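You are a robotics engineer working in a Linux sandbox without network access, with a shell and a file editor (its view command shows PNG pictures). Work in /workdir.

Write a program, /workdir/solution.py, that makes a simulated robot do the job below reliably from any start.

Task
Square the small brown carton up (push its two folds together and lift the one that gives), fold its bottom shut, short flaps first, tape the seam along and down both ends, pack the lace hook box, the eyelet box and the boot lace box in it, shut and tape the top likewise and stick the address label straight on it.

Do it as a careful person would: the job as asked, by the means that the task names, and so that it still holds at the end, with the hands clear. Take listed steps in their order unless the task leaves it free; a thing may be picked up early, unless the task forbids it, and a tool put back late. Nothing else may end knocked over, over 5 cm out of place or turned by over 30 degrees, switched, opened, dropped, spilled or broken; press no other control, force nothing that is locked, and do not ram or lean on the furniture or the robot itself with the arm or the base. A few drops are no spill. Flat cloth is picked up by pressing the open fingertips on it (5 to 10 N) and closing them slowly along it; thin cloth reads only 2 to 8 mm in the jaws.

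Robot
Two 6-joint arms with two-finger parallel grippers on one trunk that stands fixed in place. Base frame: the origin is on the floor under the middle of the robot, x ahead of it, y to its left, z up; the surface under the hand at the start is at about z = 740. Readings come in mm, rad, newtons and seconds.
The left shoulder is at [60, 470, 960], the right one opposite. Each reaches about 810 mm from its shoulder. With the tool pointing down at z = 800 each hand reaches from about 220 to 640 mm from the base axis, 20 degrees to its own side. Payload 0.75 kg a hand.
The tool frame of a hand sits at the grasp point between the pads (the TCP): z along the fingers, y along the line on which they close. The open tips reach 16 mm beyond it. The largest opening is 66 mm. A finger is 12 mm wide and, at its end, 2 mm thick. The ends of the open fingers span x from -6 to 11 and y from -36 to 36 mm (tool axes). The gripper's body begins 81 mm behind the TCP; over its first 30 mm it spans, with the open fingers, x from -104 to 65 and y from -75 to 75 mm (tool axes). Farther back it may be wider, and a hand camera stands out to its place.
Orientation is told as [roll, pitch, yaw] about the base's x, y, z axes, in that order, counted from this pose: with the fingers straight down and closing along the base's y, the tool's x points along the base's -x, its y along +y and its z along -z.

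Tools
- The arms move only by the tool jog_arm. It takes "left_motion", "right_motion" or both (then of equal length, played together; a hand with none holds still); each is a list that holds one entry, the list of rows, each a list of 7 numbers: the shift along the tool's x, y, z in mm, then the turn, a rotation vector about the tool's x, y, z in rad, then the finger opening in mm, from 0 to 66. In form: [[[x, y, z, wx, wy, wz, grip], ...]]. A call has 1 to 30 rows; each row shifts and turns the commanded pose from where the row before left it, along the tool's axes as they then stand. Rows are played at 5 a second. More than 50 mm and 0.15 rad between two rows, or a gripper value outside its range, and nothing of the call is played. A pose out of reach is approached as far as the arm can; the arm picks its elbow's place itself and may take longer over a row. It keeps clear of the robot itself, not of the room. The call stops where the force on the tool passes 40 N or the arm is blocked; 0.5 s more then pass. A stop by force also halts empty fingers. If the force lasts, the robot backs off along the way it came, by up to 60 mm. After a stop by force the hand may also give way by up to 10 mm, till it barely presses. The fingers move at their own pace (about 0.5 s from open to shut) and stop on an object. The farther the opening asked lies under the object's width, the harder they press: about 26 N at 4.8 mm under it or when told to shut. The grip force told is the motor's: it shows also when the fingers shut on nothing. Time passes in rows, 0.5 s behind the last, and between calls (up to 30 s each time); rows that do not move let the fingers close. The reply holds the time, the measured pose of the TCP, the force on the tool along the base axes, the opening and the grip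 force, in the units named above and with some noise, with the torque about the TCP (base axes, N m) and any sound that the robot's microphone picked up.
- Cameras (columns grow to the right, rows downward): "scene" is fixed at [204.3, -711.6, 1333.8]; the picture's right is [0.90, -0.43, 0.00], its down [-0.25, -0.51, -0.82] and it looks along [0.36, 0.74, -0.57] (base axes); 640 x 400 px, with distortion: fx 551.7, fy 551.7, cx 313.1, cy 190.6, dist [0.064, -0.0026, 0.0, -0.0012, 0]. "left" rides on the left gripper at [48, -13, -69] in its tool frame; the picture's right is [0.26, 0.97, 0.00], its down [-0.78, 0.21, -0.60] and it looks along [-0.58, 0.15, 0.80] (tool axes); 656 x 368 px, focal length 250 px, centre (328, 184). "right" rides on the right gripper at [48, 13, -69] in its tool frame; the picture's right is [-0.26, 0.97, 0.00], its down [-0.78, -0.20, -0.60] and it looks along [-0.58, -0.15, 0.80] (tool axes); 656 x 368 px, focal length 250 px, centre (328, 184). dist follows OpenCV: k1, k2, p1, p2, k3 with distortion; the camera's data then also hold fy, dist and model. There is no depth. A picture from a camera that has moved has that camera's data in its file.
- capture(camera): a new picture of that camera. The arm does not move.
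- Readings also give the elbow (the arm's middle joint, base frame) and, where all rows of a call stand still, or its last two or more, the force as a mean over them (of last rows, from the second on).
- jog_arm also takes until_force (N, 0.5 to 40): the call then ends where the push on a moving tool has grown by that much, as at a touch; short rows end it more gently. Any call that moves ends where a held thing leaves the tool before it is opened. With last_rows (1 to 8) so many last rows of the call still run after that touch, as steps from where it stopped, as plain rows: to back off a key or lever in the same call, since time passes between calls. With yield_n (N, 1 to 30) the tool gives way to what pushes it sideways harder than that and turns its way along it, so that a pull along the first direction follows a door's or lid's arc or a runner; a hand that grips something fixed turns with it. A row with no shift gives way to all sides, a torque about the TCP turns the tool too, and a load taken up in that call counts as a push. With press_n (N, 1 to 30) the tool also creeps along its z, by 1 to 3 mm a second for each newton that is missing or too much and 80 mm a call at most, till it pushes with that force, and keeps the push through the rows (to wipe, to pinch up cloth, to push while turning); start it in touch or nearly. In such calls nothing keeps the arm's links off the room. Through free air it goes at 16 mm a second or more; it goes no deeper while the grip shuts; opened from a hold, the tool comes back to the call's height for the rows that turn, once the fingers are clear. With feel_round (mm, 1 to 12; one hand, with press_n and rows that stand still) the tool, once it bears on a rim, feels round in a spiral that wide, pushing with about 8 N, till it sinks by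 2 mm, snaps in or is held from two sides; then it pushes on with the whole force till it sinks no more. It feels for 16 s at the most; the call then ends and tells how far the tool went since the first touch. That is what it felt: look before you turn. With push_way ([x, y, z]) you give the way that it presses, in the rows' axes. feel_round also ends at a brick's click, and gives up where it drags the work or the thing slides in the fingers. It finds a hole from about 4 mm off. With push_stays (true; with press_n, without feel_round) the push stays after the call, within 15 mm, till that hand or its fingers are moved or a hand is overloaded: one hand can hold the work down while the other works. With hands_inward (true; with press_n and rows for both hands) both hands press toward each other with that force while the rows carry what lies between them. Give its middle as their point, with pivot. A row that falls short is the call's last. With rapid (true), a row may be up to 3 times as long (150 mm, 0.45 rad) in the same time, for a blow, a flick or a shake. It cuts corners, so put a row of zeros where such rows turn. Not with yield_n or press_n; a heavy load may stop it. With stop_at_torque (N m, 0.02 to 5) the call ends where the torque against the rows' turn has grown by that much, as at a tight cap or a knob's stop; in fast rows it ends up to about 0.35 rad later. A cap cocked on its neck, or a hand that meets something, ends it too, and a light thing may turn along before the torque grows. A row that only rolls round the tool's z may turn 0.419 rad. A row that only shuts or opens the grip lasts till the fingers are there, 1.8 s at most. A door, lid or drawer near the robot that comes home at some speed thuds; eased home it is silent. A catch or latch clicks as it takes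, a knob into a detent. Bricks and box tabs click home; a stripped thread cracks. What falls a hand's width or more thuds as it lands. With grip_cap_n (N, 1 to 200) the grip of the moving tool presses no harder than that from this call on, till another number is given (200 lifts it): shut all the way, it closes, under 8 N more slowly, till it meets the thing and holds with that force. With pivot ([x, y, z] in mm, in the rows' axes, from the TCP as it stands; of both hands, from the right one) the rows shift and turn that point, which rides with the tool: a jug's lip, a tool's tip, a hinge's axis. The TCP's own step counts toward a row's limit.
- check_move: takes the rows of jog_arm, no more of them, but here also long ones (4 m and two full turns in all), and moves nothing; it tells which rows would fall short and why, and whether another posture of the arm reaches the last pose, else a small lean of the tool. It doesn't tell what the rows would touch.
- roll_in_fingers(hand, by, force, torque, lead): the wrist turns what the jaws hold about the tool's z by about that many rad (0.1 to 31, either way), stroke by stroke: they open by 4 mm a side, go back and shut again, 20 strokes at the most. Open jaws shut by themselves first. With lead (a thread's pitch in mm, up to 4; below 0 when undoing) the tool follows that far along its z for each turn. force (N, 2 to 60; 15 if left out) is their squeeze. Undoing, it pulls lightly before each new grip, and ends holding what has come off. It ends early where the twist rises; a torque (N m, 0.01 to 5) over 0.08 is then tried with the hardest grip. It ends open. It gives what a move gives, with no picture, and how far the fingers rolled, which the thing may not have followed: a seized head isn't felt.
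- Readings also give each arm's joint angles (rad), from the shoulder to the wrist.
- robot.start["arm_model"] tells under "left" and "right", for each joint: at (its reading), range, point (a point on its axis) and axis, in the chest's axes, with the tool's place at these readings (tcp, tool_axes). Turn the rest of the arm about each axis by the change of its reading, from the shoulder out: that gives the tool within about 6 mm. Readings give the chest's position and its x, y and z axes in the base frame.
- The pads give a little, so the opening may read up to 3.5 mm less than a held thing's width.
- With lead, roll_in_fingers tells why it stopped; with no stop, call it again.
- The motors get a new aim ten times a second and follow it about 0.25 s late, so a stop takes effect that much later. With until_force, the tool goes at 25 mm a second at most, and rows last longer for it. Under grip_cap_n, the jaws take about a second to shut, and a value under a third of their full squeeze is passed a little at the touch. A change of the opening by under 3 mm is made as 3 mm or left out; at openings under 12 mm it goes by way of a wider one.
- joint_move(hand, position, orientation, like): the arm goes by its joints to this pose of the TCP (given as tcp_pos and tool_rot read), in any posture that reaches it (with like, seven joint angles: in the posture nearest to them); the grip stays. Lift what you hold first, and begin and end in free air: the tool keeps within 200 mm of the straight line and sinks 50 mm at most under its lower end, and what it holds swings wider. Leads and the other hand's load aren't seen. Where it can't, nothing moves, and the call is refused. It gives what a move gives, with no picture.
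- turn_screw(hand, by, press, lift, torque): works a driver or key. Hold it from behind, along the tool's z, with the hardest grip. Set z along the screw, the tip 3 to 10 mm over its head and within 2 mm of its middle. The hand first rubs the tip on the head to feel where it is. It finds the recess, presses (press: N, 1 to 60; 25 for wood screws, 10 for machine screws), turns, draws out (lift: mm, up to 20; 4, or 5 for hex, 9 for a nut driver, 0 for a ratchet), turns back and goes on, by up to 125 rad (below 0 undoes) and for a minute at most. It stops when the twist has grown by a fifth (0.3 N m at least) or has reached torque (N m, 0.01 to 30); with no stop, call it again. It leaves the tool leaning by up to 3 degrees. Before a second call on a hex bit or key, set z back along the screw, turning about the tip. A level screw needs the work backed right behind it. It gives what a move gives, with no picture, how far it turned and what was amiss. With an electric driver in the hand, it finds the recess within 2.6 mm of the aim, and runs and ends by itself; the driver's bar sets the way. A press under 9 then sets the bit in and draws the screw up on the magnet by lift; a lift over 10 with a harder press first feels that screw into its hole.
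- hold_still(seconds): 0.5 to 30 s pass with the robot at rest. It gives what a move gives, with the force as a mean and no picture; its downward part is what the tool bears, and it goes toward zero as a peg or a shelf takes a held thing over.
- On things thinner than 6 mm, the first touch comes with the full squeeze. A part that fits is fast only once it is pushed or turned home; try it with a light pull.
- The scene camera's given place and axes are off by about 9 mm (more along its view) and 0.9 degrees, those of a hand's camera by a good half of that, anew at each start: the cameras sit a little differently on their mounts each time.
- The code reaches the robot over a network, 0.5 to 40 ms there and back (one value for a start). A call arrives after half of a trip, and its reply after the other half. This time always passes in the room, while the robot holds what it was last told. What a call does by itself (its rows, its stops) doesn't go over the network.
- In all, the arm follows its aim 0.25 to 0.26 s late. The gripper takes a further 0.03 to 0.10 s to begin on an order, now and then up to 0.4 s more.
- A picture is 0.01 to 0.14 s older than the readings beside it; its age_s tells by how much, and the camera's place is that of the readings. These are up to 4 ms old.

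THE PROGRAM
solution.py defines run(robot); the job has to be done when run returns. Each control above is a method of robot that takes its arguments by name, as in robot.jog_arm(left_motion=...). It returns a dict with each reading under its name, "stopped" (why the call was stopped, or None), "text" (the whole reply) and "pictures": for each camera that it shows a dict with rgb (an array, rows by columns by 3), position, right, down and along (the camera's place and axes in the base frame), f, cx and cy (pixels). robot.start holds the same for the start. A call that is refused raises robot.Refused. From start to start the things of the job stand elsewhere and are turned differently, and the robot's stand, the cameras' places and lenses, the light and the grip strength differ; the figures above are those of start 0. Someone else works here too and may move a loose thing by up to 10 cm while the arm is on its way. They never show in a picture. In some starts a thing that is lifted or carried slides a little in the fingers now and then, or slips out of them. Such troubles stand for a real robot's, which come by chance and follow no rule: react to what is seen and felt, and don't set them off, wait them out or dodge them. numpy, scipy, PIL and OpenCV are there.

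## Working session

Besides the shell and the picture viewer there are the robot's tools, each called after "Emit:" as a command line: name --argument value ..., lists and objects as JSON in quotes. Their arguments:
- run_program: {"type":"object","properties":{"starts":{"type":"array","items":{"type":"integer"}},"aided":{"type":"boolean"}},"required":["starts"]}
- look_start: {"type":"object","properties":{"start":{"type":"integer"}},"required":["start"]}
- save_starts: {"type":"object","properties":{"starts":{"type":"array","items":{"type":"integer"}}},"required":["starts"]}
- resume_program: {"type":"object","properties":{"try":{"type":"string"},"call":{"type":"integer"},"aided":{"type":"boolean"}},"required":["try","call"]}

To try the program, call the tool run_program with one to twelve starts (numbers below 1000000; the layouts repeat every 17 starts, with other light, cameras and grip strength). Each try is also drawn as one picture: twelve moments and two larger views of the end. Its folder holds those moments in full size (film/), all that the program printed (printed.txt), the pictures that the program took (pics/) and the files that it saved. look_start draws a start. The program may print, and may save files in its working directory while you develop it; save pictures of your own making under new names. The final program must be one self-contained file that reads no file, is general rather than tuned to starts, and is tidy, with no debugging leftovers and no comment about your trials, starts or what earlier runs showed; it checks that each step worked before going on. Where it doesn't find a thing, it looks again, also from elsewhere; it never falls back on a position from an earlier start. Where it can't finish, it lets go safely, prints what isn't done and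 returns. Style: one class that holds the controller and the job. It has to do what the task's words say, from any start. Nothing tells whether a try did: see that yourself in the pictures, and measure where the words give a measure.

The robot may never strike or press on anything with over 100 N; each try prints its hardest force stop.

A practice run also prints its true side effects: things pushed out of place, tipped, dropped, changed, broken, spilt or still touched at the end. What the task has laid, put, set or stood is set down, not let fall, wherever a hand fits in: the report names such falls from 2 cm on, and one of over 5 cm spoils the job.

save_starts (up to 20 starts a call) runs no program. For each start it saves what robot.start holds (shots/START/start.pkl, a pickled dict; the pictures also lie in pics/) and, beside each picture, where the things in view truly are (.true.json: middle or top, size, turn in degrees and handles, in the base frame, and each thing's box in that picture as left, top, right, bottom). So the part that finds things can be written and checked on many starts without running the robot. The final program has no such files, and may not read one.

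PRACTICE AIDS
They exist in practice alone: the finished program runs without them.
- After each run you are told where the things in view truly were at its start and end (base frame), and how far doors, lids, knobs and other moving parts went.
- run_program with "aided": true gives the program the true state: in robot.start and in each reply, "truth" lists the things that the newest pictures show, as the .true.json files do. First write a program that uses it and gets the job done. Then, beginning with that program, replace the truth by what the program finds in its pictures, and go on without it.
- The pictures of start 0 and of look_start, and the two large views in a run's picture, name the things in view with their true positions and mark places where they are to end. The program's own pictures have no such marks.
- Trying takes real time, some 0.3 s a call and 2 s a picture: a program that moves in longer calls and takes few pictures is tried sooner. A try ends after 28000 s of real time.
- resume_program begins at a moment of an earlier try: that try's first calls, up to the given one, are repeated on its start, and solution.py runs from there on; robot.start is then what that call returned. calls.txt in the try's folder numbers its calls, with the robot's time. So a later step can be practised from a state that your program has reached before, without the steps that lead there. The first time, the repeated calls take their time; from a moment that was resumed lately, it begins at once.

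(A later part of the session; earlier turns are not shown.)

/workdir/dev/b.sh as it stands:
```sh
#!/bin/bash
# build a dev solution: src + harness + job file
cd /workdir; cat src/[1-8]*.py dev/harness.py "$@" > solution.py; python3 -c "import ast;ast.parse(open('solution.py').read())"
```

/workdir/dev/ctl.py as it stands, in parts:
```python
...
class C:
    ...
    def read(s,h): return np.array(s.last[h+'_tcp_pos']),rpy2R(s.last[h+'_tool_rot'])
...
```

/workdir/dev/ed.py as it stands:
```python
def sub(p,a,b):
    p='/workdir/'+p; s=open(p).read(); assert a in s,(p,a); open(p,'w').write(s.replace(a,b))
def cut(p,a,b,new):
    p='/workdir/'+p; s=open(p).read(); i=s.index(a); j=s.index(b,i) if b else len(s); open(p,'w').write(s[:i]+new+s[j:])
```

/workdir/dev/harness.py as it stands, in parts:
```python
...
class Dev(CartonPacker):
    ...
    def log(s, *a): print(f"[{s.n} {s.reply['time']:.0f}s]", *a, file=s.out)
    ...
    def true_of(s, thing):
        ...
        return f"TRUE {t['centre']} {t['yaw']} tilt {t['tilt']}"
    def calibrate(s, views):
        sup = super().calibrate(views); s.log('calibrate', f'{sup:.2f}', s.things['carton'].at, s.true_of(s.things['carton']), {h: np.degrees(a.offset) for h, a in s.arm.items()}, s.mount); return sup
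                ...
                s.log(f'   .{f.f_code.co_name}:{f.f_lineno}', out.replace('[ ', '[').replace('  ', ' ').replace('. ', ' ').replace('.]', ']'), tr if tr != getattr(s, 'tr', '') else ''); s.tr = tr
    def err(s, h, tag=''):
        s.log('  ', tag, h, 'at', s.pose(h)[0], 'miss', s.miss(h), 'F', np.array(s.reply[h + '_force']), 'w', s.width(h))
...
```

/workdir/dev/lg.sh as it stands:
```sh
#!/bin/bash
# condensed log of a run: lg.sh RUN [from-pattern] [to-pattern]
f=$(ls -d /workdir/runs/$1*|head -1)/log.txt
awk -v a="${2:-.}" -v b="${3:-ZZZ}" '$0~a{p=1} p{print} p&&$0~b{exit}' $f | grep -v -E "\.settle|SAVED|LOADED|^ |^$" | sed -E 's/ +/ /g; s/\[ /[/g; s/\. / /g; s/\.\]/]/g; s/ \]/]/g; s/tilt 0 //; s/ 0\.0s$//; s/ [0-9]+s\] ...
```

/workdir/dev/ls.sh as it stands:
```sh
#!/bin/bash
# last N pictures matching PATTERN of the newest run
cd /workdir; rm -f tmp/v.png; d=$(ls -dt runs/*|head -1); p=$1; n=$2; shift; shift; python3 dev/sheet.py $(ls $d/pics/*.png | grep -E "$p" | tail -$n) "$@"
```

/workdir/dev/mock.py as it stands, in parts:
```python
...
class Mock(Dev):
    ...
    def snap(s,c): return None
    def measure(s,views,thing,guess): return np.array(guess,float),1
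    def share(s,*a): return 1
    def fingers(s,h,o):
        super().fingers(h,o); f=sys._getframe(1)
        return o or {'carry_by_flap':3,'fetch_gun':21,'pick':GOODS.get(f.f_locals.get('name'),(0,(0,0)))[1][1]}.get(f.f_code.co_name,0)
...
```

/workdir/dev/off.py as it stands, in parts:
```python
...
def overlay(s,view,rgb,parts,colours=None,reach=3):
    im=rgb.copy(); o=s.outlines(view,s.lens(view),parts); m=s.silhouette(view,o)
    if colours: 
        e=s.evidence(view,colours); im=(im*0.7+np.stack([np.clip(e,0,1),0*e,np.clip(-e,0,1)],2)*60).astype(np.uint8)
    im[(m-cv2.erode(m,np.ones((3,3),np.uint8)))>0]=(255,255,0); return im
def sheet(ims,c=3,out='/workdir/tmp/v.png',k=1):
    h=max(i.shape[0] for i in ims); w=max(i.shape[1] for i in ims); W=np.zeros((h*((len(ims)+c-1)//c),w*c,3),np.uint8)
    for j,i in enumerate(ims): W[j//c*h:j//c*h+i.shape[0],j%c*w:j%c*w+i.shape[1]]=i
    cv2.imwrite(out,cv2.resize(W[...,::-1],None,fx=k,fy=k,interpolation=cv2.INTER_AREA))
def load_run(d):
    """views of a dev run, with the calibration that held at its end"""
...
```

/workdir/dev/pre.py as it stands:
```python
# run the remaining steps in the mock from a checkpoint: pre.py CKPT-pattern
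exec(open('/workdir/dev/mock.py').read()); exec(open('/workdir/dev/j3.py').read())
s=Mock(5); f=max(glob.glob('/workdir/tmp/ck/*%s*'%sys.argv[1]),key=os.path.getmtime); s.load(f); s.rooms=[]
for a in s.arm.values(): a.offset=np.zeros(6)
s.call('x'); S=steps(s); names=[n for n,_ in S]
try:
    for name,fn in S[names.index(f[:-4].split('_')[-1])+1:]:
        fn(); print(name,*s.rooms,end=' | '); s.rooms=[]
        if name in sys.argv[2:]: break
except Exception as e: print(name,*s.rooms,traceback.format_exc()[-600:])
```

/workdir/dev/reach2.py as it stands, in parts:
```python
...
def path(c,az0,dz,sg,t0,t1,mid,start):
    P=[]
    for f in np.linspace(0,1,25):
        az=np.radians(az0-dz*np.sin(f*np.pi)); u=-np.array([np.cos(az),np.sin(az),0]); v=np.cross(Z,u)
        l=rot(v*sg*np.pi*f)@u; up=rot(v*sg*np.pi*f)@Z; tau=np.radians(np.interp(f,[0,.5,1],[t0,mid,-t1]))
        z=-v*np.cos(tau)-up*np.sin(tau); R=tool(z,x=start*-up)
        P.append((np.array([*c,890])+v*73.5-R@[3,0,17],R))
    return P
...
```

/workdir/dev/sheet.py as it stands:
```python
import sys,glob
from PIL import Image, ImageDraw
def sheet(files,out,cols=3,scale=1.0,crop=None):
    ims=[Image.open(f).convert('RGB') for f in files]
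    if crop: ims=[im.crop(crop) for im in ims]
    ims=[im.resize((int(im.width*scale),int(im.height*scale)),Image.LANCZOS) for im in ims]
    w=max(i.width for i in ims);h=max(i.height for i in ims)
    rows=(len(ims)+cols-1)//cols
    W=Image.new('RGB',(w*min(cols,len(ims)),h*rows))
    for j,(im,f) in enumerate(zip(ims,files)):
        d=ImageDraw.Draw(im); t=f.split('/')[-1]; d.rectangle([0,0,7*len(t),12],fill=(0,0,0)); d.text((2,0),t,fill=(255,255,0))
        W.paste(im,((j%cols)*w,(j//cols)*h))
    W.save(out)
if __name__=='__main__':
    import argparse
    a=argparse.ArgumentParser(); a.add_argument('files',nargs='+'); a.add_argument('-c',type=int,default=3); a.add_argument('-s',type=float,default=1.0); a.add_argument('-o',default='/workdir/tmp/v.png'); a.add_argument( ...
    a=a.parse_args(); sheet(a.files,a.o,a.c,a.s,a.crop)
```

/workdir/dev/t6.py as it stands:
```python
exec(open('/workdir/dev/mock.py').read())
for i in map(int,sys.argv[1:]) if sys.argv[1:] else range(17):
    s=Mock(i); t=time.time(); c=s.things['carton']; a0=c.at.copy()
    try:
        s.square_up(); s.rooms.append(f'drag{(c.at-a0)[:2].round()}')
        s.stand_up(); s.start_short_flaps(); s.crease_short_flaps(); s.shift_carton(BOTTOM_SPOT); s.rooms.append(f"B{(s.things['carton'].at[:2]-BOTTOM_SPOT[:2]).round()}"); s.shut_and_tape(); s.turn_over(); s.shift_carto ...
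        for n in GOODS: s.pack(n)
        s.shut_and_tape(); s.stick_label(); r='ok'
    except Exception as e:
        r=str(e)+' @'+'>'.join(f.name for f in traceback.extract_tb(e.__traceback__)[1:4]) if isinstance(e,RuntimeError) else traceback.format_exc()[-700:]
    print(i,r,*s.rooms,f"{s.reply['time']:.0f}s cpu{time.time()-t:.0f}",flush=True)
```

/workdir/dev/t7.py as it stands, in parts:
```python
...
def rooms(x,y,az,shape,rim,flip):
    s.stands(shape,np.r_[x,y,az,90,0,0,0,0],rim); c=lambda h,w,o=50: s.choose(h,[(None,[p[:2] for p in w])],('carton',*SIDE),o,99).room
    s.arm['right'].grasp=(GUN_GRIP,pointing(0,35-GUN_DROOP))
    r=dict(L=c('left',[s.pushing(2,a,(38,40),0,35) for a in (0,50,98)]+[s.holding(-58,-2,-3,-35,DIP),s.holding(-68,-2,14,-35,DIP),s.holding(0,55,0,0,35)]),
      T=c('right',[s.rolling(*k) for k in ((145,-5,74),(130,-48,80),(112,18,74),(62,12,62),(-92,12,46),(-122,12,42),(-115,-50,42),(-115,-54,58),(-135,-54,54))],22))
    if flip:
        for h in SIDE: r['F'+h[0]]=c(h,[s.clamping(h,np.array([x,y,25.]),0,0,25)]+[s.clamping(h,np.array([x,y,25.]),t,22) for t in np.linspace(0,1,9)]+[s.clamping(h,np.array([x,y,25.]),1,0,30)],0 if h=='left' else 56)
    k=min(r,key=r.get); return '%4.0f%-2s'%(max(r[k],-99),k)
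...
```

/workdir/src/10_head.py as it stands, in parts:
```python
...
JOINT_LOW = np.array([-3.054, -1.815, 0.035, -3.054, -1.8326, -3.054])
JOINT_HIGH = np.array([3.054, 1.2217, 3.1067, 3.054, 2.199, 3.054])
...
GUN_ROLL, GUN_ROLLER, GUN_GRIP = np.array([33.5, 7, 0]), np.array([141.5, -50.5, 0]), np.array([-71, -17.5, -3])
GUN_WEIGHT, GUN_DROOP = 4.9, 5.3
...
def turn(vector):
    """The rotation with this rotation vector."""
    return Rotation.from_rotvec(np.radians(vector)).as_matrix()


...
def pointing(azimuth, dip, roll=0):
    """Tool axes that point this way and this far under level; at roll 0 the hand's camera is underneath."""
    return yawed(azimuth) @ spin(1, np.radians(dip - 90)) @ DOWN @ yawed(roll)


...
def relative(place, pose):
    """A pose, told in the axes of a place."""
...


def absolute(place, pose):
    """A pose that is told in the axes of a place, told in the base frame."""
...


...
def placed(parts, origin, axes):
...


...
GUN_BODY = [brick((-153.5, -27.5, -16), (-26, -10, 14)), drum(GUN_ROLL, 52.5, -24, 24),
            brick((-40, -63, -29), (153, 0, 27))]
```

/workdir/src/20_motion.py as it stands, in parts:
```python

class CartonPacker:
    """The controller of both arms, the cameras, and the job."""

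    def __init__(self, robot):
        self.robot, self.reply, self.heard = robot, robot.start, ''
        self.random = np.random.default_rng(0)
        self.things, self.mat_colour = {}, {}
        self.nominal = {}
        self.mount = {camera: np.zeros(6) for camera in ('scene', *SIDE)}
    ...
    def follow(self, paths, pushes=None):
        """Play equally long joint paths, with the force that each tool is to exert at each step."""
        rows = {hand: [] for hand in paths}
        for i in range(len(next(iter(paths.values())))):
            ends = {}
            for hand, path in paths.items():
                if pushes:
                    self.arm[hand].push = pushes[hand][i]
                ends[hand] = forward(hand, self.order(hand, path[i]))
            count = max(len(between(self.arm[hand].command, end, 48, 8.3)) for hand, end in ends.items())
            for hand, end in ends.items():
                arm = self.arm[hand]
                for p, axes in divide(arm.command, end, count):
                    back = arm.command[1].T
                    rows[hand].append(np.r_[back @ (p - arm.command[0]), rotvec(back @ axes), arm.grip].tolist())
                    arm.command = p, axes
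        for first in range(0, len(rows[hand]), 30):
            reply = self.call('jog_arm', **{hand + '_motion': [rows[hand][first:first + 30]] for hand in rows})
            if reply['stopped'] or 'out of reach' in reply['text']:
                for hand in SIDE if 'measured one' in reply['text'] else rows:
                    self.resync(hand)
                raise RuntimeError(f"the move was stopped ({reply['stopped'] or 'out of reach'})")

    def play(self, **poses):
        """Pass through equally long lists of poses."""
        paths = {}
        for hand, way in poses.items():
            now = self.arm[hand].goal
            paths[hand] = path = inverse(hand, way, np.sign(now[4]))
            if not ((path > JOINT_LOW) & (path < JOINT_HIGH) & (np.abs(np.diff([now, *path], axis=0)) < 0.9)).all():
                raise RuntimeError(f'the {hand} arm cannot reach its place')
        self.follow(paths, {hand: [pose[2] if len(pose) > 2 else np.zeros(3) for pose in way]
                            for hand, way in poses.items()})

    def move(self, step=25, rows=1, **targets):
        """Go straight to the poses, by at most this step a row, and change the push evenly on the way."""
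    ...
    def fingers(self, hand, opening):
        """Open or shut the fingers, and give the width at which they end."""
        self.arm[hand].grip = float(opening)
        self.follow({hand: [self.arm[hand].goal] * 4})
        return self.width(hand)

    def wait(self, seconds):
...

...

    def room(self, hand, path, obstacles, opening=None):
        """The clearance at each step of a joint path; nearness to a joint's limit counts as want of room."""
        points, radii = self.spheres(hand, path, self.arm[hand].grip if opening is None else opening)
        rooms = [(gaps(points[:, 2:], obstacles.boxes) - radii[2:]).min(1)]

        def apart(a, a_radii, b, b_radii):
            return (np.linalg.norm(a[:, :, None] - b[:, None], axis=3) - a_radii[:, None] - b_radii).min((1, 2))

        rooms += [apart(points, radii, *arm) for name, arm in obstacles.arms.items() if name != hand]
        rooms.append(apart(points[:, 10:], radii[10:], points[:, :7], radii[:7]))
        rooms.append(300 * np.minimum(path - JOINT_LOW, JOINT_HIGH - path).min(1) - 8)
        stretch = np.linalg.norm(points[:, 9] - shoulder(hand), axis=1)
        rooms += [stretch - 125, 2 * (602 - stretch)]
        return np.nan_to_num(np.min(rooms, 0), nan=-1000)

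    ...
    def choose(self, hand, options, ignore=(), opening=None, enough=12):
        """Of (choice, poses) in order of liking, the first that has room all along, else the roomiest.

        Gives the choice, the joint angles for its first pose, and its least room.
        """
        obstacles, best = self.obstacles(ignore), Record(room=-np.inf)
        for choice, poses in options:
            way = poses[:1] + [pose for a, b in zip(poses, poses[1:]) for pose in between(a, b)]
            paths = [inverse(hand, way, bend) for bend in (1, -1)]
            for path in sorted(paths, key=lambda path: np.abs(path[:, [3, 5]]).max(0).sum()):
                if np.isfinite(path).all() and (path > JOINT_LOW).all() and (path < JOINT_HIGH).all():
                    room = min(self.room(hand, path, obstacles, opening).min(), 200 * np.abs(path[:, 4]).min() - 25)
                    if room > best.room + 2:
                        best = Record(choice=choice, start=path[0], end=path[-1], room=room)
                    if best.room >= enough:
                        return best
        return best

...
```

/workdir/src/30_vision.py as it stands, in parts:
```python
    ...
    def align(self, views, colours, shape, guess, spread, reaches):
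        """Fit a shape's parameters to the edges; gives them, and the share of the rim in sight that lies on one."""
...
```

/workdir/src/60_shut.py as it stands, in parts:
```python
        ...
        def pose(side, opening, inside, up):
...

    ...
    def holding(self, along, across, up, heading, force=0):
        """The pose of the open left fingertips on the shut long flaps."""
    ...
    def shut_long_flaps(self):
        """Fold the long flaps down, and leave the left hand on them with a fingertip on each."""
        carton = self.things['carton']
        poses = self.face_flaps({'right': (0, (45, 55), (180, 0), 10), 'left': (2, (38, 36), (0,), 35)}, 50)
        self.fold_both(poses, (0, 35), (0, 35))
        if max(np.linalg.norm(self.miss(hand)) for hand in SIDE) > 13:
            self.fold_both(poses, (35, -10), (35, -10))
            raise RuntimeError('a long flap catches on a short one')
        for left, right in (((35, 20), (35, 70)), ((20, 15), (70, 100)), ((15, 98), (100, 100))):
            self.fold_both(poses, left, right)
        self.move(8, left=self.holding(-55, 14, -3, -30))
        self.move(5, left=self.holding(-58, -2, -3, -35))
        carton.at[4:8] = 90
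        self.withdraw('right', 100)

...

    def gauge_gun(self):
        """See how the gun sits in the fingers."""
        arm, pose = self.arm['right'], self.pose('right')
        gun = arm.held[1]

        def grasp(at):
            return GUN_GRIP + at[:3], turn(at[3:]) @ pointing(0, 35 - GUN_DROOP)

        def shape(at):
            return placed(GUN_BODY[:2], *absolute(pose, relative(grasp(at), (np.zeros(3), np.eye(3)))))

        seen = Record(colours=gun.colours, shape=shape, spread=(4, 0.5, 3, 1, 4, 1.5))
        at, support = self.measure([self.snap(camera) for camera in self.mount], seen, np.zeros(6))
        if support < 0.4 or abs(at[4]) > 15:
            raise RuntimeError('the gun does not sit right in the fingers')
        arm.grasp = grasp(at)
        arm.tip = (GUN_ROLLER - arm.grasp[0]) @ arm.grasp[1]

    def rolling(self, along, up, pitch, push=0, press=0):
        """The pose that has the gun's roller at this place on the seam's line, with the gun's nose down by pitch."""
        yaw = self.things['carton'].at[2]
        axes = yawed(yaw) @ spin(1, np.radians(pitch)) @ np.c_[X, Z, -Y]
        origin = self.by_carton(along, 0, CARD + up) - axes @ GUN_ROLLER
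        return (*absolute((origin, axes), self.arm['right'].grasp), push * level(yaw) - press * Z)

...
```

Emit:
resume_program --try "069_start5" --call 197 --aided true

```text
start 5: the program ran to its end; ended at 500 s after 31 calls; force stops 0; side effects: findings right is still touched; findings right bottom is still touched; picture: runs/072_start5/film.png
truly, at the start (base frame, mm): small brown carton middle [405.0, -157.0, 742.0], turned -93.0 degrees; lace hook box middle [316.0, 203.0, 766.0], turned -86.0 degrees; small brown carton inside top [361.0, -155.0, 813.0], turned -93.0 degrees; eyelet box middle [321.0, 117.0, 765.0], turned -86.0 degrees; boot lace box middle [327.0, 33.0, 764.0], turned -86.0 degrees; address label middle [461.0, 171.0, 815.0], turned -101.0 degrees; small brown carton back wall middle [398.0, -297.0, 751.0], turned to 178.0 degrees (shut 90.0, open 0.0); small brown carton left wall middle [407.0, -127.0, 748.0], turned to 2.0 degrees (shut 90.0, open 0.0); small brown carton left bottom flap middle [325.0, -122.0, 748.0], turned to 0.0 degrees (shut 90.0, open 0.0); small brown carton front bottom flap middle [319.0, -152.0, 742.0], turned to 0.0 degrees (shut 90.0, open 0.0); small brown carton back bottom flap middle [312.0, -292.0, 751.0], turned to 0.0 degrees (shut 90.0, open 0.0); small brown carton right wall middle [396.0, -327.0, 744.0], turned to 2.0 degrees (shut 90.0, open 0.0); small brown carton right bottom flap middle [314.0, -322.0, 744.0], turned to -0.0 degrees (shut 90.0, open 0.0); small brown carton left top flap middle [489.0, -131.0, 748.0], turned to 0.0 degrees (shut 90.0, open 0.0); small brown carton front top flap middle [492.0, -162.0, 742.0], turned to 0.0 degrees (shut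 90.0, open 0.0); small brown carton back top flap middle [484.0, -301.0, 751.0], turned to 0.0 degrees (shut 90.0, open 0.0)
truly, at the end (base frame, mm): small brown carton middle [287.0, -164.0, 861.0], turned -87.0 degrees; lace hook box middle [316.0, 203.0, 766.0], turned -86.0 degrees; small brown carton inside top [358.0, -160.0, 906.0], turned -87.0 degrees; eyelet box middle [321.0, 117.0, 765.0], turned -86.0 degrees; boot lace box middle [327.0, 33.0, 764.0], turned -86.0 degrees; address label middle [461.0, 171.0, 815.0], turned -101.0 degrees; small brown carton right bottom flap middle [364.0, -249.0, 877.0], turned to 152.3 degrees (shut 90.0, open 0.0); small brown carton right wall middle [364.0, -265.0, 861.0], turned to 87.2 degrees (shut 90.0, open 0.0); small brown carton right top flap middle [364.0, -265.0, 779.0], turned to 0.0 degrees (shut 90.0, open 0.0); small brown carton front bottom flap middle [287.0, -164.0, 948.0], turned to 0.0 degrees (shut 90.0, open 0.0); small brown carton back wall middle [430.0, -163.0, 861.0], turned to 92.8 degrees (shut 90.0, open 0.0); small brown carton back bottom flap middle [433.0, -163.0, 948.0], turned to -4.6 degrees (shut 90.0, open 0.0); small brown carton left bottom flap middle [353.0, -98.0, 907.0], turned to 92.4 degrees (shut 90.0, open 0.0); small brown carton front top flap middle [287.0, -164.0, 775.0], turned to 1.0 degrees (shut 90.0, open 0.0); small brown carton back top flap middle [430.0, -163.0, 775.0], turned to 0.5 degrees (shut 90.0, open 0.0); small brown carton left wall middle [353.0, -62.0, 861.0], turned to 87.2 degrees (shut 90.0, open 0.0)
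truly, parts that move: small brown carton back wall turns from 90 (shut) to 0 (open) degrees: 178 at the start, 92.1 to 178 on the way, 92.8 at the end; small brown carton left wall turns from 90 (shut) to 0 (open) degrees: 2 at the start, 2 to 87.9 on the way, 87.2 at the end; small brown carton left bottom flap turns from 90 (shut) to 0 (open) degrees: 0 at the start, 0 to 152.5 on the way, 92.4 at the end; small brown carton front bottom flap turns from 90 (shut) to 0 (open) degrees: 0 at the start, 0 to 0 on the way, 0 at the end; small brown carton back bottom flap turns from 90 (shut) to 0 (open) degrees: 0 at the start, -4.6 to 0 on the way, -4.6 at the end; small brown carton right wall turns from 90 (shut) to 0 (open) degrees: 2 at the start, 2 to 87.9 on the way, 87.2 at the end; small brown carton right bottom flap turns from 90 (shut) to 0 (open) degrees: -0 at the start, -0 to 152.3 on the way, 152.3 at the end; small brown carton left top flap turns from 90 (shut) to 0 (open) degrees: 0 at the start, 0 to 0 on the way, 0 at the end
EXC e was stopped (stopped in row 3 (right hand): the held thing left the tool; the commanded pose is now the measured one)
```

```bash
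cd /workdir; W=330 dev/lg.sh 072 | tail -22; cat tmp/t6.txt | tail -3
```

```text
[202] .crease_short_flap:1246 R tip[328.3 -68.5 962.5] m[0.4 -0.6 -1] F[11 17 3] 
[203] .crease_short_flap:1246 R tip[328.9 -84 955.6] m[0.3 -1.6 -0.9] F[11 16 3] 
[204] .crease_short_flap:1246 R tip[329.4 -91.9 944.9] m[0.5 -1.1 2.4] F[6 9 1] TRUE [355.7 -178.3 861] -87.0 tilt 90 W 87.5 {leftB: 52, backB: -5, rightB: 51}
[205] .crease_short_flap:1246 R tip[328.6 -94.5 928.5] m[-0.5 -1.2 4] F[-3 -3 3] TRUE [356.7 -186.2 861] -87.0 tilt 90 W 87.6 {leftB: 69, backB: -5, rightB: 51}
[206] .crease_short_flap:1246 R tip[329.8 -96.6 878.3] m[0.6 -2.3 1.8] F[0 3 8] TRUE [356.7 -186.2 861] -87.0 tilt 90 W 87.6 {leftB: 124, backB: -5, rightB: 51}
[207] .fingers:459 R tip[329.8 -97 876.8] m[0.7 -2.7 0.3] F[-0 1 5] w20.4 g4.3 TRUE [359.7 -191.6 861] -86.0 tilt 90 W 87.9 {leftB: 151, backB: -5, rightB: 51}
[209] .fingers:459 R tip[329.6 -97.1 875] m[0.4 -2.8 -1.5] F[-2 -2 3] TRUE [359.7 -191.3 861] -85.0 tilt 90 W 87.9 {leftB: 130, backB: -5, rightB: 51}
[210] .crease_short_flap:1250 R tip[330.3 -97.2 916.5] m[1.1 -2.9 0] F[0 -0 -7] TRUE [358.7 -182.9 861] -87.0 tilt 90 W 87.8 {leftB: 92, backB: -5, rightB: 51}
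[211] .crease_short_flap:1251 R tip[330.2 -97.8 1006.8] m[1 -3.5 0.3] F[-1 -2 -6] 
[216] measure carton [0, 1] from [353.2 -173.9 92.9 88.2 -2.7 90 -0.4 50] to [356.8 -177.8 93 88.3 -2.8 98.5 1.5 50] sup 0.89 sh 0.98 TRUE [358.7 -182.9 861] -87.0 tilt 90 W 87.8 {leftB: 92, backB: -5, rightB: 51}
[216] choose right 1 room 42 [26 -2 103 3 86 -157]
[219] .crease_short_flap:1242 R tip[343.1 -315.6 960.4] m[-1.1 2.4 -0.1] F[1 1 5] 
[223] .crease_short_flap:1246 R tip[344.1 -284 964.2] m[1.6 0.5 0.7] F[-9 -6 -4] 
[224] .crease_short_flap:1246 R tip[344.4 -267.5 957.9] m[2.7 2.6 1.4] F[-4 -4 -0] 
[225] .crease_short_flap:1246 R tip[342.1 -259.1 943.2] m[0.9 2.5 0.7] F[2 0 6] TRUE [358.7 -182.9 861] -87.0 tilt 90 W 87.8 {leftB: 92, backB: -5, rightB: 56}
[226] .crease_short_flap:1246 R tip[341.5 -255.9 926.6] m[0.4 3.2 2.1] F[1 1 7] TRUE [358.7 -175.9 861] -87.0 tilt 90 W 87.8 {leftB: 92, backB: -5, rightB: 72}
[227] .crease_short_flap:1246 R tip[341.8 -255 878.3] m[0.8 3.2 1.8] F[1 1 7] TRUE [358.7 -175.2 861] -87.0 tilt 90 W 87.6 {leftB: 92, backB: -5, rightB: 120}
[228] !! jog_arm [stopped in row 3 (right hand): the held thing left the tool; the commanded pose is now the measured one] [1.7 0.3 2.1] [4.1 1.8 2.9]
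[228] .fingers:459 R tip[341.8 -255.4 877.6] m[0 0 0] F[4 2 3] TRUE [358.7 -163.7 861] -87.0 tilt 90 W 87.2 {leftB: 92, backB: -5, rightB: 152}
[228] EXC Traceback (most recent call last):
RuntimeError: the move was stopped (stopped in row 3 (right hand): the held thing left the tool; the commanded pose is now the measured one)
[228] END real 45
14 there is no place to pass the boot lace box on @pack>pass_on drag[-0. -1.] B[0. 0.] 633s cpu7
15 unreachable slide_flatleft @square_up>slide_flat>reach_for slide_flat:l-inf(far@0/10) 8s cpu0
16 unreachable slide_flatleft @square_up>slide_flat>reach_for slide_flat:l-inf(far@0/11) 8s cpu1
```

```bash
cd /workdir; python3 - <<'E'
import sys; sys.path.insert(0,'dev')
from ed import *
sub('src/20_motion.py',"""        self.follow({hand: [self.arm[hand].goal] * 4})
        return""","""        with suppress(Slipped):
            self.follow({hand: [self.arm[hand].goal] * 4})
        return""")
sub('src/20_motion.py',"""                raise RuntimeError(f"the move was stopped ({reply['stopped'] or 'out of reach'})")""","""                cause = reply['stopped'] or 'out of reach'
                raise (Slipped if 'left the tool' in cause else RuntimeError)(f'the move was stopped ({cause})')""")
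sub('src/20_motion.py',"class CartonPacker:",'''class Slipped(RuntimeError):
    """What the fingers held has left them."""


class CartonPacker:''')
sub('dev/harness.py',"return s.reply" if 0 else "    def err(s, h, tag=''):","""    def wait(s, seconds):
        r = super().wait(seconds)
        if seconds > 1: s.log('   .wait', r['left_width'], r['right_width'], r['right_grasp_force'], s.true_of(s.things['carton']))
        return r
    def err(s, h, tag=''):""")
E
dev/b.sh dev/j3.py; (python3 dev/t6.py 0 1 7 13 > tmp/t6.txt 2>&1 &)
```

```text
(no output)
```

Emit:
resume_program --try "069_start5" --call 197 --aided true

```text
start 5: the program ran to its end; ended at 641 s after 111 calls; force stops 0; side effects: findings back bottom is still touched; findings front bottom is still touched; tape gun is still touched; picture: runs/073_start5/film.png
truly, at the start (base frame, mm): small brown carton middle [405.0, -157.0, 742.0], turned -93.0 degrees; lace hook box middle [316.0, 203.0, 766.0], turned -86.0 degrees; small brown carton inside top [361.0, -155.0, 813.0], turned -93.0 degrees; eyelet box middle [321.0, 117.0, 765.0], turned -86.0 degrees; boot lace box middle [327.0, 33.0, 764.0], turned -86.0 degrees; address label middle [461.0, 171.0, 815.0], turned -101.0 degrees; small brown carton back wall middle [398.0, -297.0, 751.0], turned to 178.0 degrees (shut 90.0, open 0.0); small brown carton left wall middle [407.0, -127.0, 748.0], turned to 2.0 degrees (shut 90.0, open 0.0); small brown carton left bottom flap middle [325.0, -122.0, 748.0], turned to 0.0 degrees (shut 90.0, open 0.0); small brown carton front bottom flap middle [319.0, -152.0, 742.0], turned to 0.0 degrees (shut 90.0, open 0.0); small brown carton back bottom flap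 middle [312.0, -292.0, 751.0], turned to 0.0 degrees (shut 90.0, open 0.0); small brown carton right wall middle [396.0, -327.0, 744.0], turned to 2.0 degrees (shut 90.0, open 0.0); small brown carton right bottom flap middle [314.0, -322.0, 744.0], turned to -0.0 degrees (shut 90.0, open 0.0); small brown carton left top flap middle [489.0, -131.0, 748.0], turned to 0.0 degrees (shut 90.0, open 0.0); small brown carton front top flap middle [492.0, -162.0, 742.0], turned to 0.0 degrees (shut 90.0, open 0.0); small brown carton back top flap middle [484.0, -301.0, 751.0], turned to 0.0 degrees (shut 90.0, open 0.0)
truly, at the end (base frame, mm): small brown carton middle [335.0, -126.0, 861.0], turned -147.0 degrees; lace hook box middle [316.0, 203.0, 766.0], turned -86.0 degrees; small brown carton inside top [375.0, -186.0, 906.0], turned -147.0 degrees; eyelet box middle [321.0, 117.0, 765.0], turned -86.0 degrees; boot lace box middle [327.0, 33.0, 764.0], turned -86.0 degrees; address label middle [461.0, 171.0, 815.0], turned -101.0 degrees; small brown carton right bottom flap middle [317.0, -225.0, 907.0], turned to 92.1 degrees (shut 90.0, open 0.0); small brown carton front bottom flap middle [355.0, -155.0, 917.0], turned to 81.3 degrees (shut 90.0, open 0.0); small brown carton back bottom flap middle [389.0, -220.0, 918.0], turned to 80.1 degrees (shut 90.0, open 0.0); small brown carton right wall middle [287.0, -243.0, 861.0], turned to 87.4 degrees (shut 90.0, open 0.0); red tape gun middle [502.0, -103.0, 1062.0], turned 34.0 degrees; small brown carton back wall middle [409.0, -249.0, 861.0], turned to 92.6 degrees (shut 90.0, open 0.0); small brown carton right top flap middle [287.0, -243.0, 779.0], turned to -0.0 degrees (shut 90.0, open 0.0);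 small brown carton back top flap middle [407.0, -248.0, 775.0], turned to 3.2 degrees (shut 90.0, open 0.0); goods board middle [321.0, 119.0, 744.0], turned -86.0 degrees; carton leaflet middle [741.0, -184.0, 873.0], turned -81.0 degrees
truly, parts that move: small brown carton back wall turns from 90 (shut) to 0 (open) degrees: 178 at the start, 91.8 to 178 on the way, 92.6 at the end; small brown carton left wall turns from 90 (shut) to 0 (open) degrees: 2 at the start, 2 to 88.2 on the way, 87.4 at the end; small brown carton left bottom flap turns from 90 (shut) to 0 (open) degrees: 0 at the start, 0 to 152.8 on the way, 92.4 at the end; small brown carton front bottom flap turns from 90 (shut) to 0 (open) degrees: 0 at the start, 0 to 82.9 on the way, 81.3 at the end; small brown carton back bottom flap turns from 90 (shut) to 0 (open) degrees: 0 at the start, -7.3 to 90.4 on the way, 80.1 at the end; small brown carton right wall turns from 90 (shut) to 0 (open) degrees: 2 at the start, 2 to 88.2 on the way, 87.4 at the end; small brown carton right bottom flap turns from 90 (shut) to 0 (open) degrees: -0 at the start, -0 to 152.1 on the way, 92.1 at the end; small brown carton left top flap turns from 90 (shut) to 0 (open) degrees: 0 at the start, 0 to 0 on the way, -0 at the end
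EXC raise RuntimeError('the gun does not sit right in the fingers')
RuntimeError: the gun does not sit right in the fingers
```

```bash
cd /workdir; grep wait runs/073*/log.txt | cut -c1-150; W=260 dev/lg.sh 073 "== tape1"; cat tmp/t6.txt; dev/ls.sh . 3 -c 2
```

```text
[208 462s]    .wait 40.0 19.3 2.3 TRUE [ 360.7 -192.2  861. ] -86.0 tilt 90 W 88.2 {'leftB': 153, 'backB': -5, 'rightB': 51}
[228 516s]    .wait 40.0 19.0 3.7 TRUE [ 358.7 -165.3  861. ] -87.0 tilt 90 W 87.5 {'leftB': 92, 'backB': -5, 'rightB': 152}
    s.stage = name; s.log('=====', name); fn(); s.wait(0.5); s.save('/workdir/tmp/ck/' + key(s.reply) + '_' + name)
[268] ===== tape1
[272] measure tape gun [9, 10] from [472.4 -543.3 -9.7 769] to [472.5 -544.3 -8.7 769] sup 0.72 sh 0.95 TRUE [472.0, -548.0, 769.0] -10.0 tilt 0
[272] choose right 180 room 62 [8 22 80 40 98 64]
[273] choose left 0 room 51 [73 22 82 -29 28 37]
[275] .face_flaps:1214 L tip[294.9 -126 960.8] m[1.8 0.8 -2.2] F[-4 15 -0] R tip[424.1 -258 962.8] m[0.9 -0.1 1.2] F[2 -1 4] 
[279] .shut_long_flaps:1276 L tip[314.7 -162.8 960.2] m[-2.6 1.1 6.1] F[-8 20 3] R tip[402.6 -226 956.4] m[5.4 -7.8 1.7] F[16 -3 2] TRUE [370.2 -186 861] -147.0 tilt 90 W 87.2 {leftB: 92, frontB: 30, backB: 24, rightB: 92}
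[280] .shut_long_flaps:1281 L tip[309.5 -151.6 963.6] m[-0.7 1.3 3.1] F[6 -18 -0] R tip[389.7 -205.1 939.2] m[2.7 -2.5 7.1] F[12 0 6] TRUE [369.4 -183.8 861] -147.0 tilt 90 W 87.4 {leftB: 92, frontB: 20, backB: 55, rightB: 92, frontT: 4}
[281] .shut_long_flaps:1281 L tip[306.4 -149.1 964.4] m[-1.2 -0 2.6] F[5 -19 -2] R tip[386 -199.3 915.2] m[1.2 -0 5.5] F[1 -3 15] w50.6 g0.4 TRUE [370.4 -184.8 861] -147.0 tilt 90 W 87.4 {leftB: 92, frontB: 15, backB: 90, rightB: 92, frontT: 2}
[282] .shut_long_flaps:1281 L tip[327.9 -184.6 928.9] m[-1.4 -2.4 16.6] F[-2 2 6] R tip[386.3 -199.4 915.2] m[1.5 -0.1 5.4] F[-0 -3 14] w50.7 g1.4 TRUE [370.4 -184.8 861] -147.0 tilt 90 W 87.4 {leftB: 92, frontB: 77, backB: 90, rightB: 92, frontT: 2}
[283] .shut_long_flaps:1282 L tip[317.2 -204.7 924.7] m[2.6 -0.1 12.6] F[-9 16 5] TRUE [369.4 -183.8 861] -147.0 tilt 90 W 87.4 {leftB: 92, frontB: 83, backB: 90, rightB: 92, frontT: 3}
[284] .shut_long_flaps:1283 L tip[320.1 -221.2 926] m[0.3 -1 13.9] F[-12 21 3] 
[285] choose right (35,) room 11 [-19 7 161 -12 -44 3]
[289] measure tape gun [11] from [472.5 -544.3 -8.7 769] to [471.1 -542.7 -8.5 769] sup 0.46 sh 0.92 TRUE [472.0, -548.0, 769.0] -10.0 tilt 0
[290] .fetch_gun:1318 R tip[392.9 -550.3 763.2] m[0.3 -1.5 -0.6] F[-4 -1 9] TRUE [371.4 -187.8 861] -147.0 tilt 90 W 87.4 {leftB: 92, frontB: 81, backB: 80, rightB: 92, backT: 4}
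[294] .fetch_gun:1320 R tip[410.7 -551 756.8] m[0.3 0.3 3] F[-4 0 7] 
[296] .fingers:465 R tip[410.7 -550.6 752.6] m[0.3 0.8 -1.2] F[-6 0 3] w21.9 g32.4 
[297] .fetch_gun:1325 R tip[408.8 -549.4 843.5] m[-1.6 1.9 -0.2] F[4 1 -16] w21.7 g32.6 
[301] !! jog_arm [right hand out of reach, approached as far as the arm can: row 2 (row 2: joint 4 at its end (1 is at the shoulder); short by 6.0 mm and 0.035 rad)] [-1.4 2.6 6.4] [-6.7 -4 -11.5]
[308] measure (red, amber, cloth) [12, 13, 14] from [0 0 0 0 0 0] to [-9.3 0.6 -1.1 0.8 -0.1 1.3] sup 0.32 sh 0.77 TRUE [502.0, -103.0, 1062.0] 34.0 tilt 90
[308] EXC Traceback (most recent call last):
RuntimeError: the gun does not sit right in the fingers
[308] END real 180
0 there is no free place for the carton @turn_over>free_spot drag[-45. -27.] B[0. 0.] return_gun:r-9(leaflet#2/s146@0/5) 455s cpu6
1 there is no free place for the carton @turn_over>free_spot drag[-12.   3.] B[0. 0.] 450s cpu8
7 there is no free place for the carton @turn_over>free_spot drag[-10. -30.] B[0. 0.] 476s cpu7
13 there is no free place for the carton @turn_over>free_spot drag[-10. -33.] B[0. 0.] 450s cpu10
```

View /workdir/tmp/v.png

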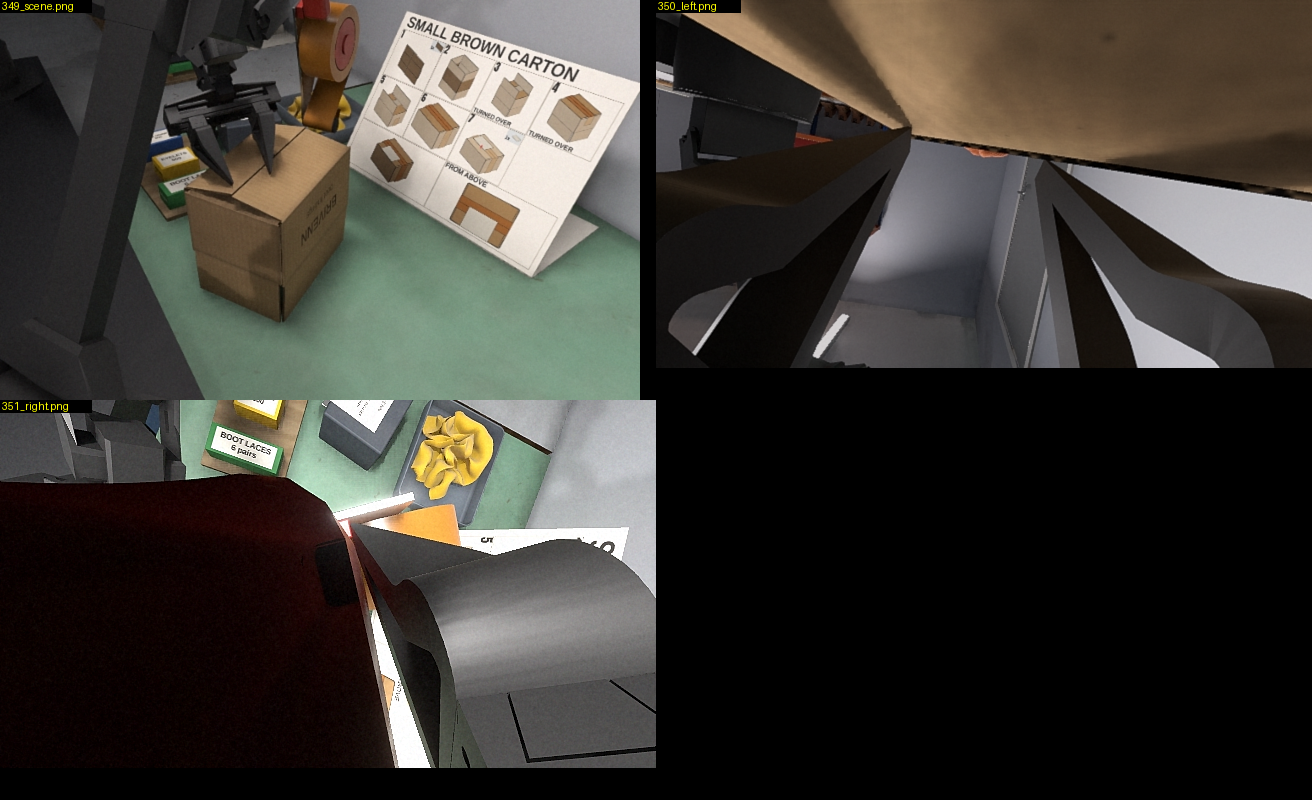

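```bash
cd /workdir; cat > dev/g1.py <<'E'
exec(open('/workdir/dev/off.py').read())
s,V=load_run(glob.glob('/workdir/runs/%s*'%sys.argv[1])[0]); V=[V[int(i)] for i in sys.argv[2:]]; s.reply=V[0].shot['reply']; pose=s.pose('right')
grasp=lambda at:(GUN_GRIP+at[:3],turn(at[3:])@pointing(0,35-GUN_DROOP))
place=lambda at:absolute(pose,relative(grasp(at),(np.zeros(3),np.eye(3))))
shape=lambda at:placed(GUN_BODY[:2],*place(at))
P=place(np.zeros(6)); t=V[0].T['red tape gun']; print(t, P[0], 'true in gun axes',(t['centre']-P[0])@P[1])
col=('red','amber','cloth')
at,sup=s.measure(V,Record(colours=col,shape=shape,spread=(4,.5,3,1,4,1.5)),np.zeros(6)); print(at,sup,(place(at)[0]-P[0])@P[1])
sheet([overlay(s,v,v.rgb,shape(a),col) for v in V if v.camera!='left' for a in (np.zeros(6),at)],2)
E
python3 dev/g1.py 073 12 13 14
```

```text
{'name': 'red tape gun', 'centre': [502.0, -103.0, 1062.0], 'size': [307.0, 125.0, 58.0], 'yaw': 34.0, 'tilt': 90, 'foot_top_z': [898.0, 1227.0], 'handles': [[467.0, -127.0, 1147.0]]} [ 498.1  -98.8 1060.3] true in gun axes [-1.4  1.4  5.7]
[-9.3  0.6 -1.1  0.8 -0.1  1.3] 0.2861491628614916 [ 9.7 -2.4  0.8]
```

View /workdir/tmp/v.png

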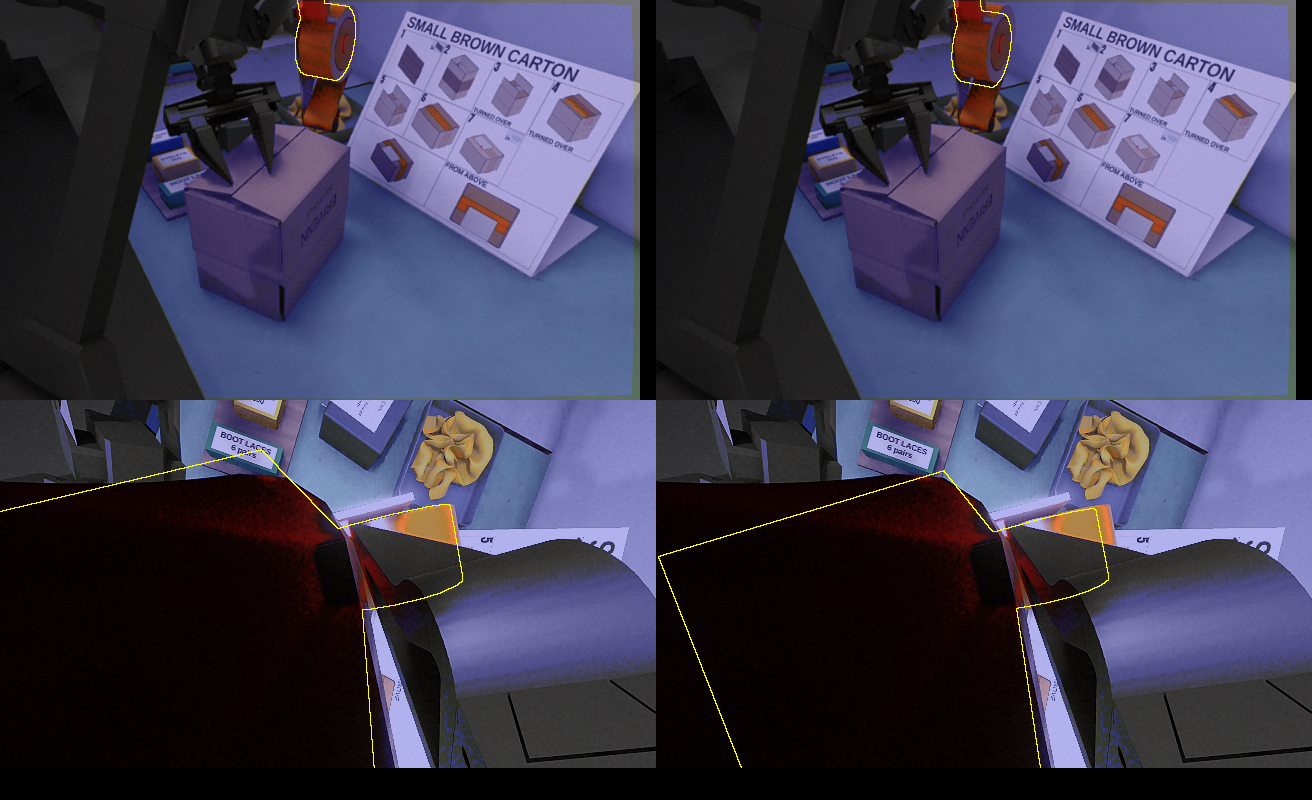

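```bash
cd /workdir; python3 - <<'E'
import sys; sys.path.insert(0,'dev')
from ed import *
cut('src/60_shut.py',"    def gauge_gun(self","    def rolling(self",'''    def gauge_gun(self):
        """See from the rim of the roll how far the gun droops in the fingers."""
        arm, view, pose = self.arm['right'], self.snap('right'), self.pose('right')

        def grasp(at):
            return GUN_GRIP, pointing(0, 35 - at[0])

        def shape(at):
            return placed(GUN_BODY[1:2], *absolute(pose, relative(grasp(at), (np.zeros(3), np.eye(3)))))

        at, support = self.align([view], ('amber', 'red'), shape, [GUN_DROOP], [4], (25, 10, 4))
        if support < 0.25:
            raise RuntimeError('the gun does not sit right in the fingers')
        arm.grasp = grasp(at)
        arm.tip = (GUN_ROLLER - arm.grasp[0]) @ arm.grasp[1]

''')
sub('src/60_shut.py',"""        self.move(8, left=self.holding(-55, 14, -3, -30))
        self.move(5, left=self.holding(-58, -2, -3, -35))""","""        self.move(8, left=self.holding(-55, 14, 0, -30, 9))
        self.move(5, left=self.holding(-58, -2, 0, -35, 12))""")
sub('src/20_motion.py',"""        rooms.append(300 * np.minimum(path - JOINT_LOW, JOINT_HIGH - path).min(1) - 8)
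""","""        rooms.append(300 * self.play_in_joints(hand, path) - 8)
""")
sub('src/20_motion.py',"""    def room(self, hand""",'''    def play_in_joints(self, hand, path):
        """At each step of a path, by how much the joint that is nearest to a limit could still turn."""
        readings = path - self.arm[hand].offset
        return np.minimum(readings - JOINT_LOW, JOINT_HIGH - readings).min(1)

    def room(self, hand''')
sub('src/20_motion.py',"""if not ((path > JOINT_LOW) & (path < JOINT_HIGH) & (np.abs(np.diff([now, *path], axis=0)) < 0.9)).all():""","""if not (self.play_in_joints(hand, path).min() > 0 and np.abs(np.diff([now, *path], axis=0)).max() < 0.9):""")
sub('src/20_motion.py',"""if np.isfinite(path).all() and (path > JOINT_LOW).all() and (path < JOINT_HIGH).all():""","""if self.play_in_joints(hand, path).min() > 0:""")
for f in ('src/20_motion.py',): 
    s=open(f).read().replace('play_in_joints','reserve'); open(f,'w').write(s)
sub('dev/harness.py',"    def calibrate(s, views):","""    def align(s, views, colours, shape, guess, *a):
        at, sup = super().align(views, colours, shape, guess, *a)
        if len(guess) < 3: s.log('  align', [v.index for v in views], at, f'sup {sup:.2f}', s.T.get('red tape gun', {}).get('centre'))
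        return at, sup
    def calibrate(s, views):""")
sub('dev/mock.py',"    def share(s,*a)","    def align(s,v,c,sh,guess,*a): return np.array(guess,float),1\n    def share(s,*a)")
E
cat > dev/g1.py <<'E'
exec(open('/workdir/dev/off.py').read())
s,V=load_run(glob.glob('/workdir/runs/%s*'%sys.argv[1])[0]); v=V[int(sys.argv[2])]; s.reply=v.shot['reply']; pose=s.pose('right')
shape=lambda at:placed(GUN_BODY[1:2],*absolute(pose,relative((GUN_GRIP,pointing(0,35-at[0])),(np.zeros(3),np.eye(3)))))
for g in (0,5.3,10,14): print(s.align([v],('amber','red'),shape,[g],[4],(25,10,4)))
E
python3 dev/g1.py 073 14; dev/b.sh dev/j3.py; python3 dev/pre.py shift1; grep SAVED runs/073*/log.txt
```

```text
(array([4.]), np.float64(0.4482758620689655))
(array([4.2]), np.float64(0.48148148148148145))
(array([4.5]), np.float64(0.4642857142857143))
(array([12.8]), np.float64(0.19047619047619047))
tape1 | turn | shift2 | pack0 | pack1 | pack2 | crease2 | tape2 | label | [241 538s] SAVED /workdir/tmp/ck/538.0_3770_-4761_crease1 call 241
[268 575s] SAVED /workdir/tmp/ck/575.3_3788_-4778_shift1 call 268
```

Emit:
resume_program --try "073_start5" --call 268 --aided true

```text
start 5: the program ran to its end; ended at 651 s after 41 calls; force stops 0; side effects: findings back bottom is still touched; findings front bottom is still touched; tape gun is still touched; picture: runs/074_start5/film.png
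truly, at the start (base frame, mm): small brown carton middle [405.0, -157.0, 742.0], turned -93.0 degrees; lace hook box middle [316.0, 203.0, 766.0], turned -86.0 degrees; small brown carton inside top [361.0, -155.0, 813.0], turned -93.0 degrees; eyelet box middle [321.0, 117.0, 765.0], turned -86.0 degrees; boot lace box middle [327.0, 33.0, 764.0], turned -86.0 degrees; address label middle [461.0, 171.0, 815.0], turned -101.0 degrees; small brown carton back wall middle [398.0, -297.0, 751.0], turned to 178.0 degrees (shut 90.0, open 0.0); small brown carton left wall middle [407.0, -127.0, 748.0], turned to 2.0 degrees (shut 90.0, open 0.0); small brown carton left bottom flap middle [325.0, -122.0, 748.0], turned to 0.0 degrees (shut 90.0, open 0.0); small brown carton front bottom flap middle [319.0, -152.0, 742.0], turned to 0.0 degrees (shut 90.0, open 0.0); small brown carton back bottom flap middle [312.0, -292.0, 751.0], turned to 0.0 degrees (shut 90.0, open 0.0); small brown carton right wall middle [396.0, -327.0, 744.0], turned to 2.0 degrees (shut 90.0, open 0.0); small brown carton right bottom flap middle [314.0, -322.0, 744.0], turned to -0.0 degrees (shut 90.0, open 0.0); small brown carton left top flap middle [489.0, -131.0, 748.0], turned to 0.0 degrees (shut 90.0, open 0.0); small brown carton front top flap middle [492.0, -162.0, 742.0], turned to 0.0 degrees (shut 90.0, open 0.0); small brown carton back top flap middle [484.0, -301.0, 751.0], turned to 0.0 degrees (shut 90.0, open 0.0)
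truly, at the end (base frame, mm): small brown carton middle [341.0, -135.0, 861.0], turned -147.0 degrees; lace hook box middle [316.0, 203.0, 766.0], turned -86.0 degrees; small brown carton inside top [380.0, -195.0, 906.0], turned -147.0 degrees; eyelet box middle [321.0, 117.0, 765.0], turned -86.0 degrees; boot lace box middle [327.0, 33.0, 764.0], turned -86.0 degrees; address label middle [461.0, 171.0, 815.0], turned -101.0 degrees; small brown carton right bottom flap middle [322.0, -233.0, 906.0], turned to 93.2 degrees (shut 90.0, open 0.0); small brown carton front bottom flap middle [360.0, -165.0, 911.0], turned to 90.7 degrees (shut 90.0, open 0.0); small brown carton right wall middle [292.0, -252.0, 861.0], turned to 88.0 degrees (shut 90.0, open 0.0); small brown carton back bottom flap middle [395.0, -228.0, 911.0], turned to 90.5 degrees (shut 90.0, open 0.0); red tape gun middle [408.0, -164.0, 1071.0], turned 36.0 degrees; small brown carton back wall middle [414.0, -258.0, 861.0], turned to 92.0 degrees (shut 90.0, open 0.0); small brown carton right top flap middle [292.0, -251.0, 778.0], turned to -0.0 degrees (shut 90.0, open 0.0); small brown carton front top flap middle [339.0, -132.0, 775.0], turned to -4.4 degrees (shut 90.0, open 0.0); small brown carton back top flap middle [411.0, -253.0, 775.0], turned to 9.7 degrees (shut 90.0, open 0.0); small brown carton left top flap middle [463.0, -141.0, 779.0], turned to -0.0 degrees (shut 90.0, open 0.0)
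truly, parts that move: small brown carton back wall turns from 90 (shut) to 0 (open) degrees: 178 at the start, 91.8 to 178 on the way, 92 at the end; small brown carton left wall turns from 90 (shut) to 0 (open) degrees: 2 at the start, 2 to 88.2 on the way, 88 at the end; small brown carton left bottom flap turns from 90 (shut) to 0 (open) degrees: 0 at the start, 0 to 152.8 on the way, 97.9 at the end; small brown carton front bottom flap turns from 90 (shut) to 0 (open) degrees: 0 at the start, 0 to 90.7 on the way, 90.7 at the end; small brown carton back bottom flap turns from 90 (shut) to 0 (open) degrees: 0 at the start, -7.3 to 90.5 on the way, 90.5 at the end; small brown carton right wall turns from 90 (shut) to 0 (open) degrees: 2 at the start, 2 to 88.2 on the way, 88 at the end; small brown carton right bottom flap turns from 90 (shut) to 0 (open) degrees: -0 at the start, -0 to 152.1 on the way, 93.2 at the end; small brown carton left top flap turns from 90 (shut) to 0 (open) degrees: 0 at the start, 0 to 0 on the way, -0 at the end
EXC ution.py", line 1373, in run_tape
    raise RuntimeError('the tape did not stick')
RuntimeError: the tape did not stick
```

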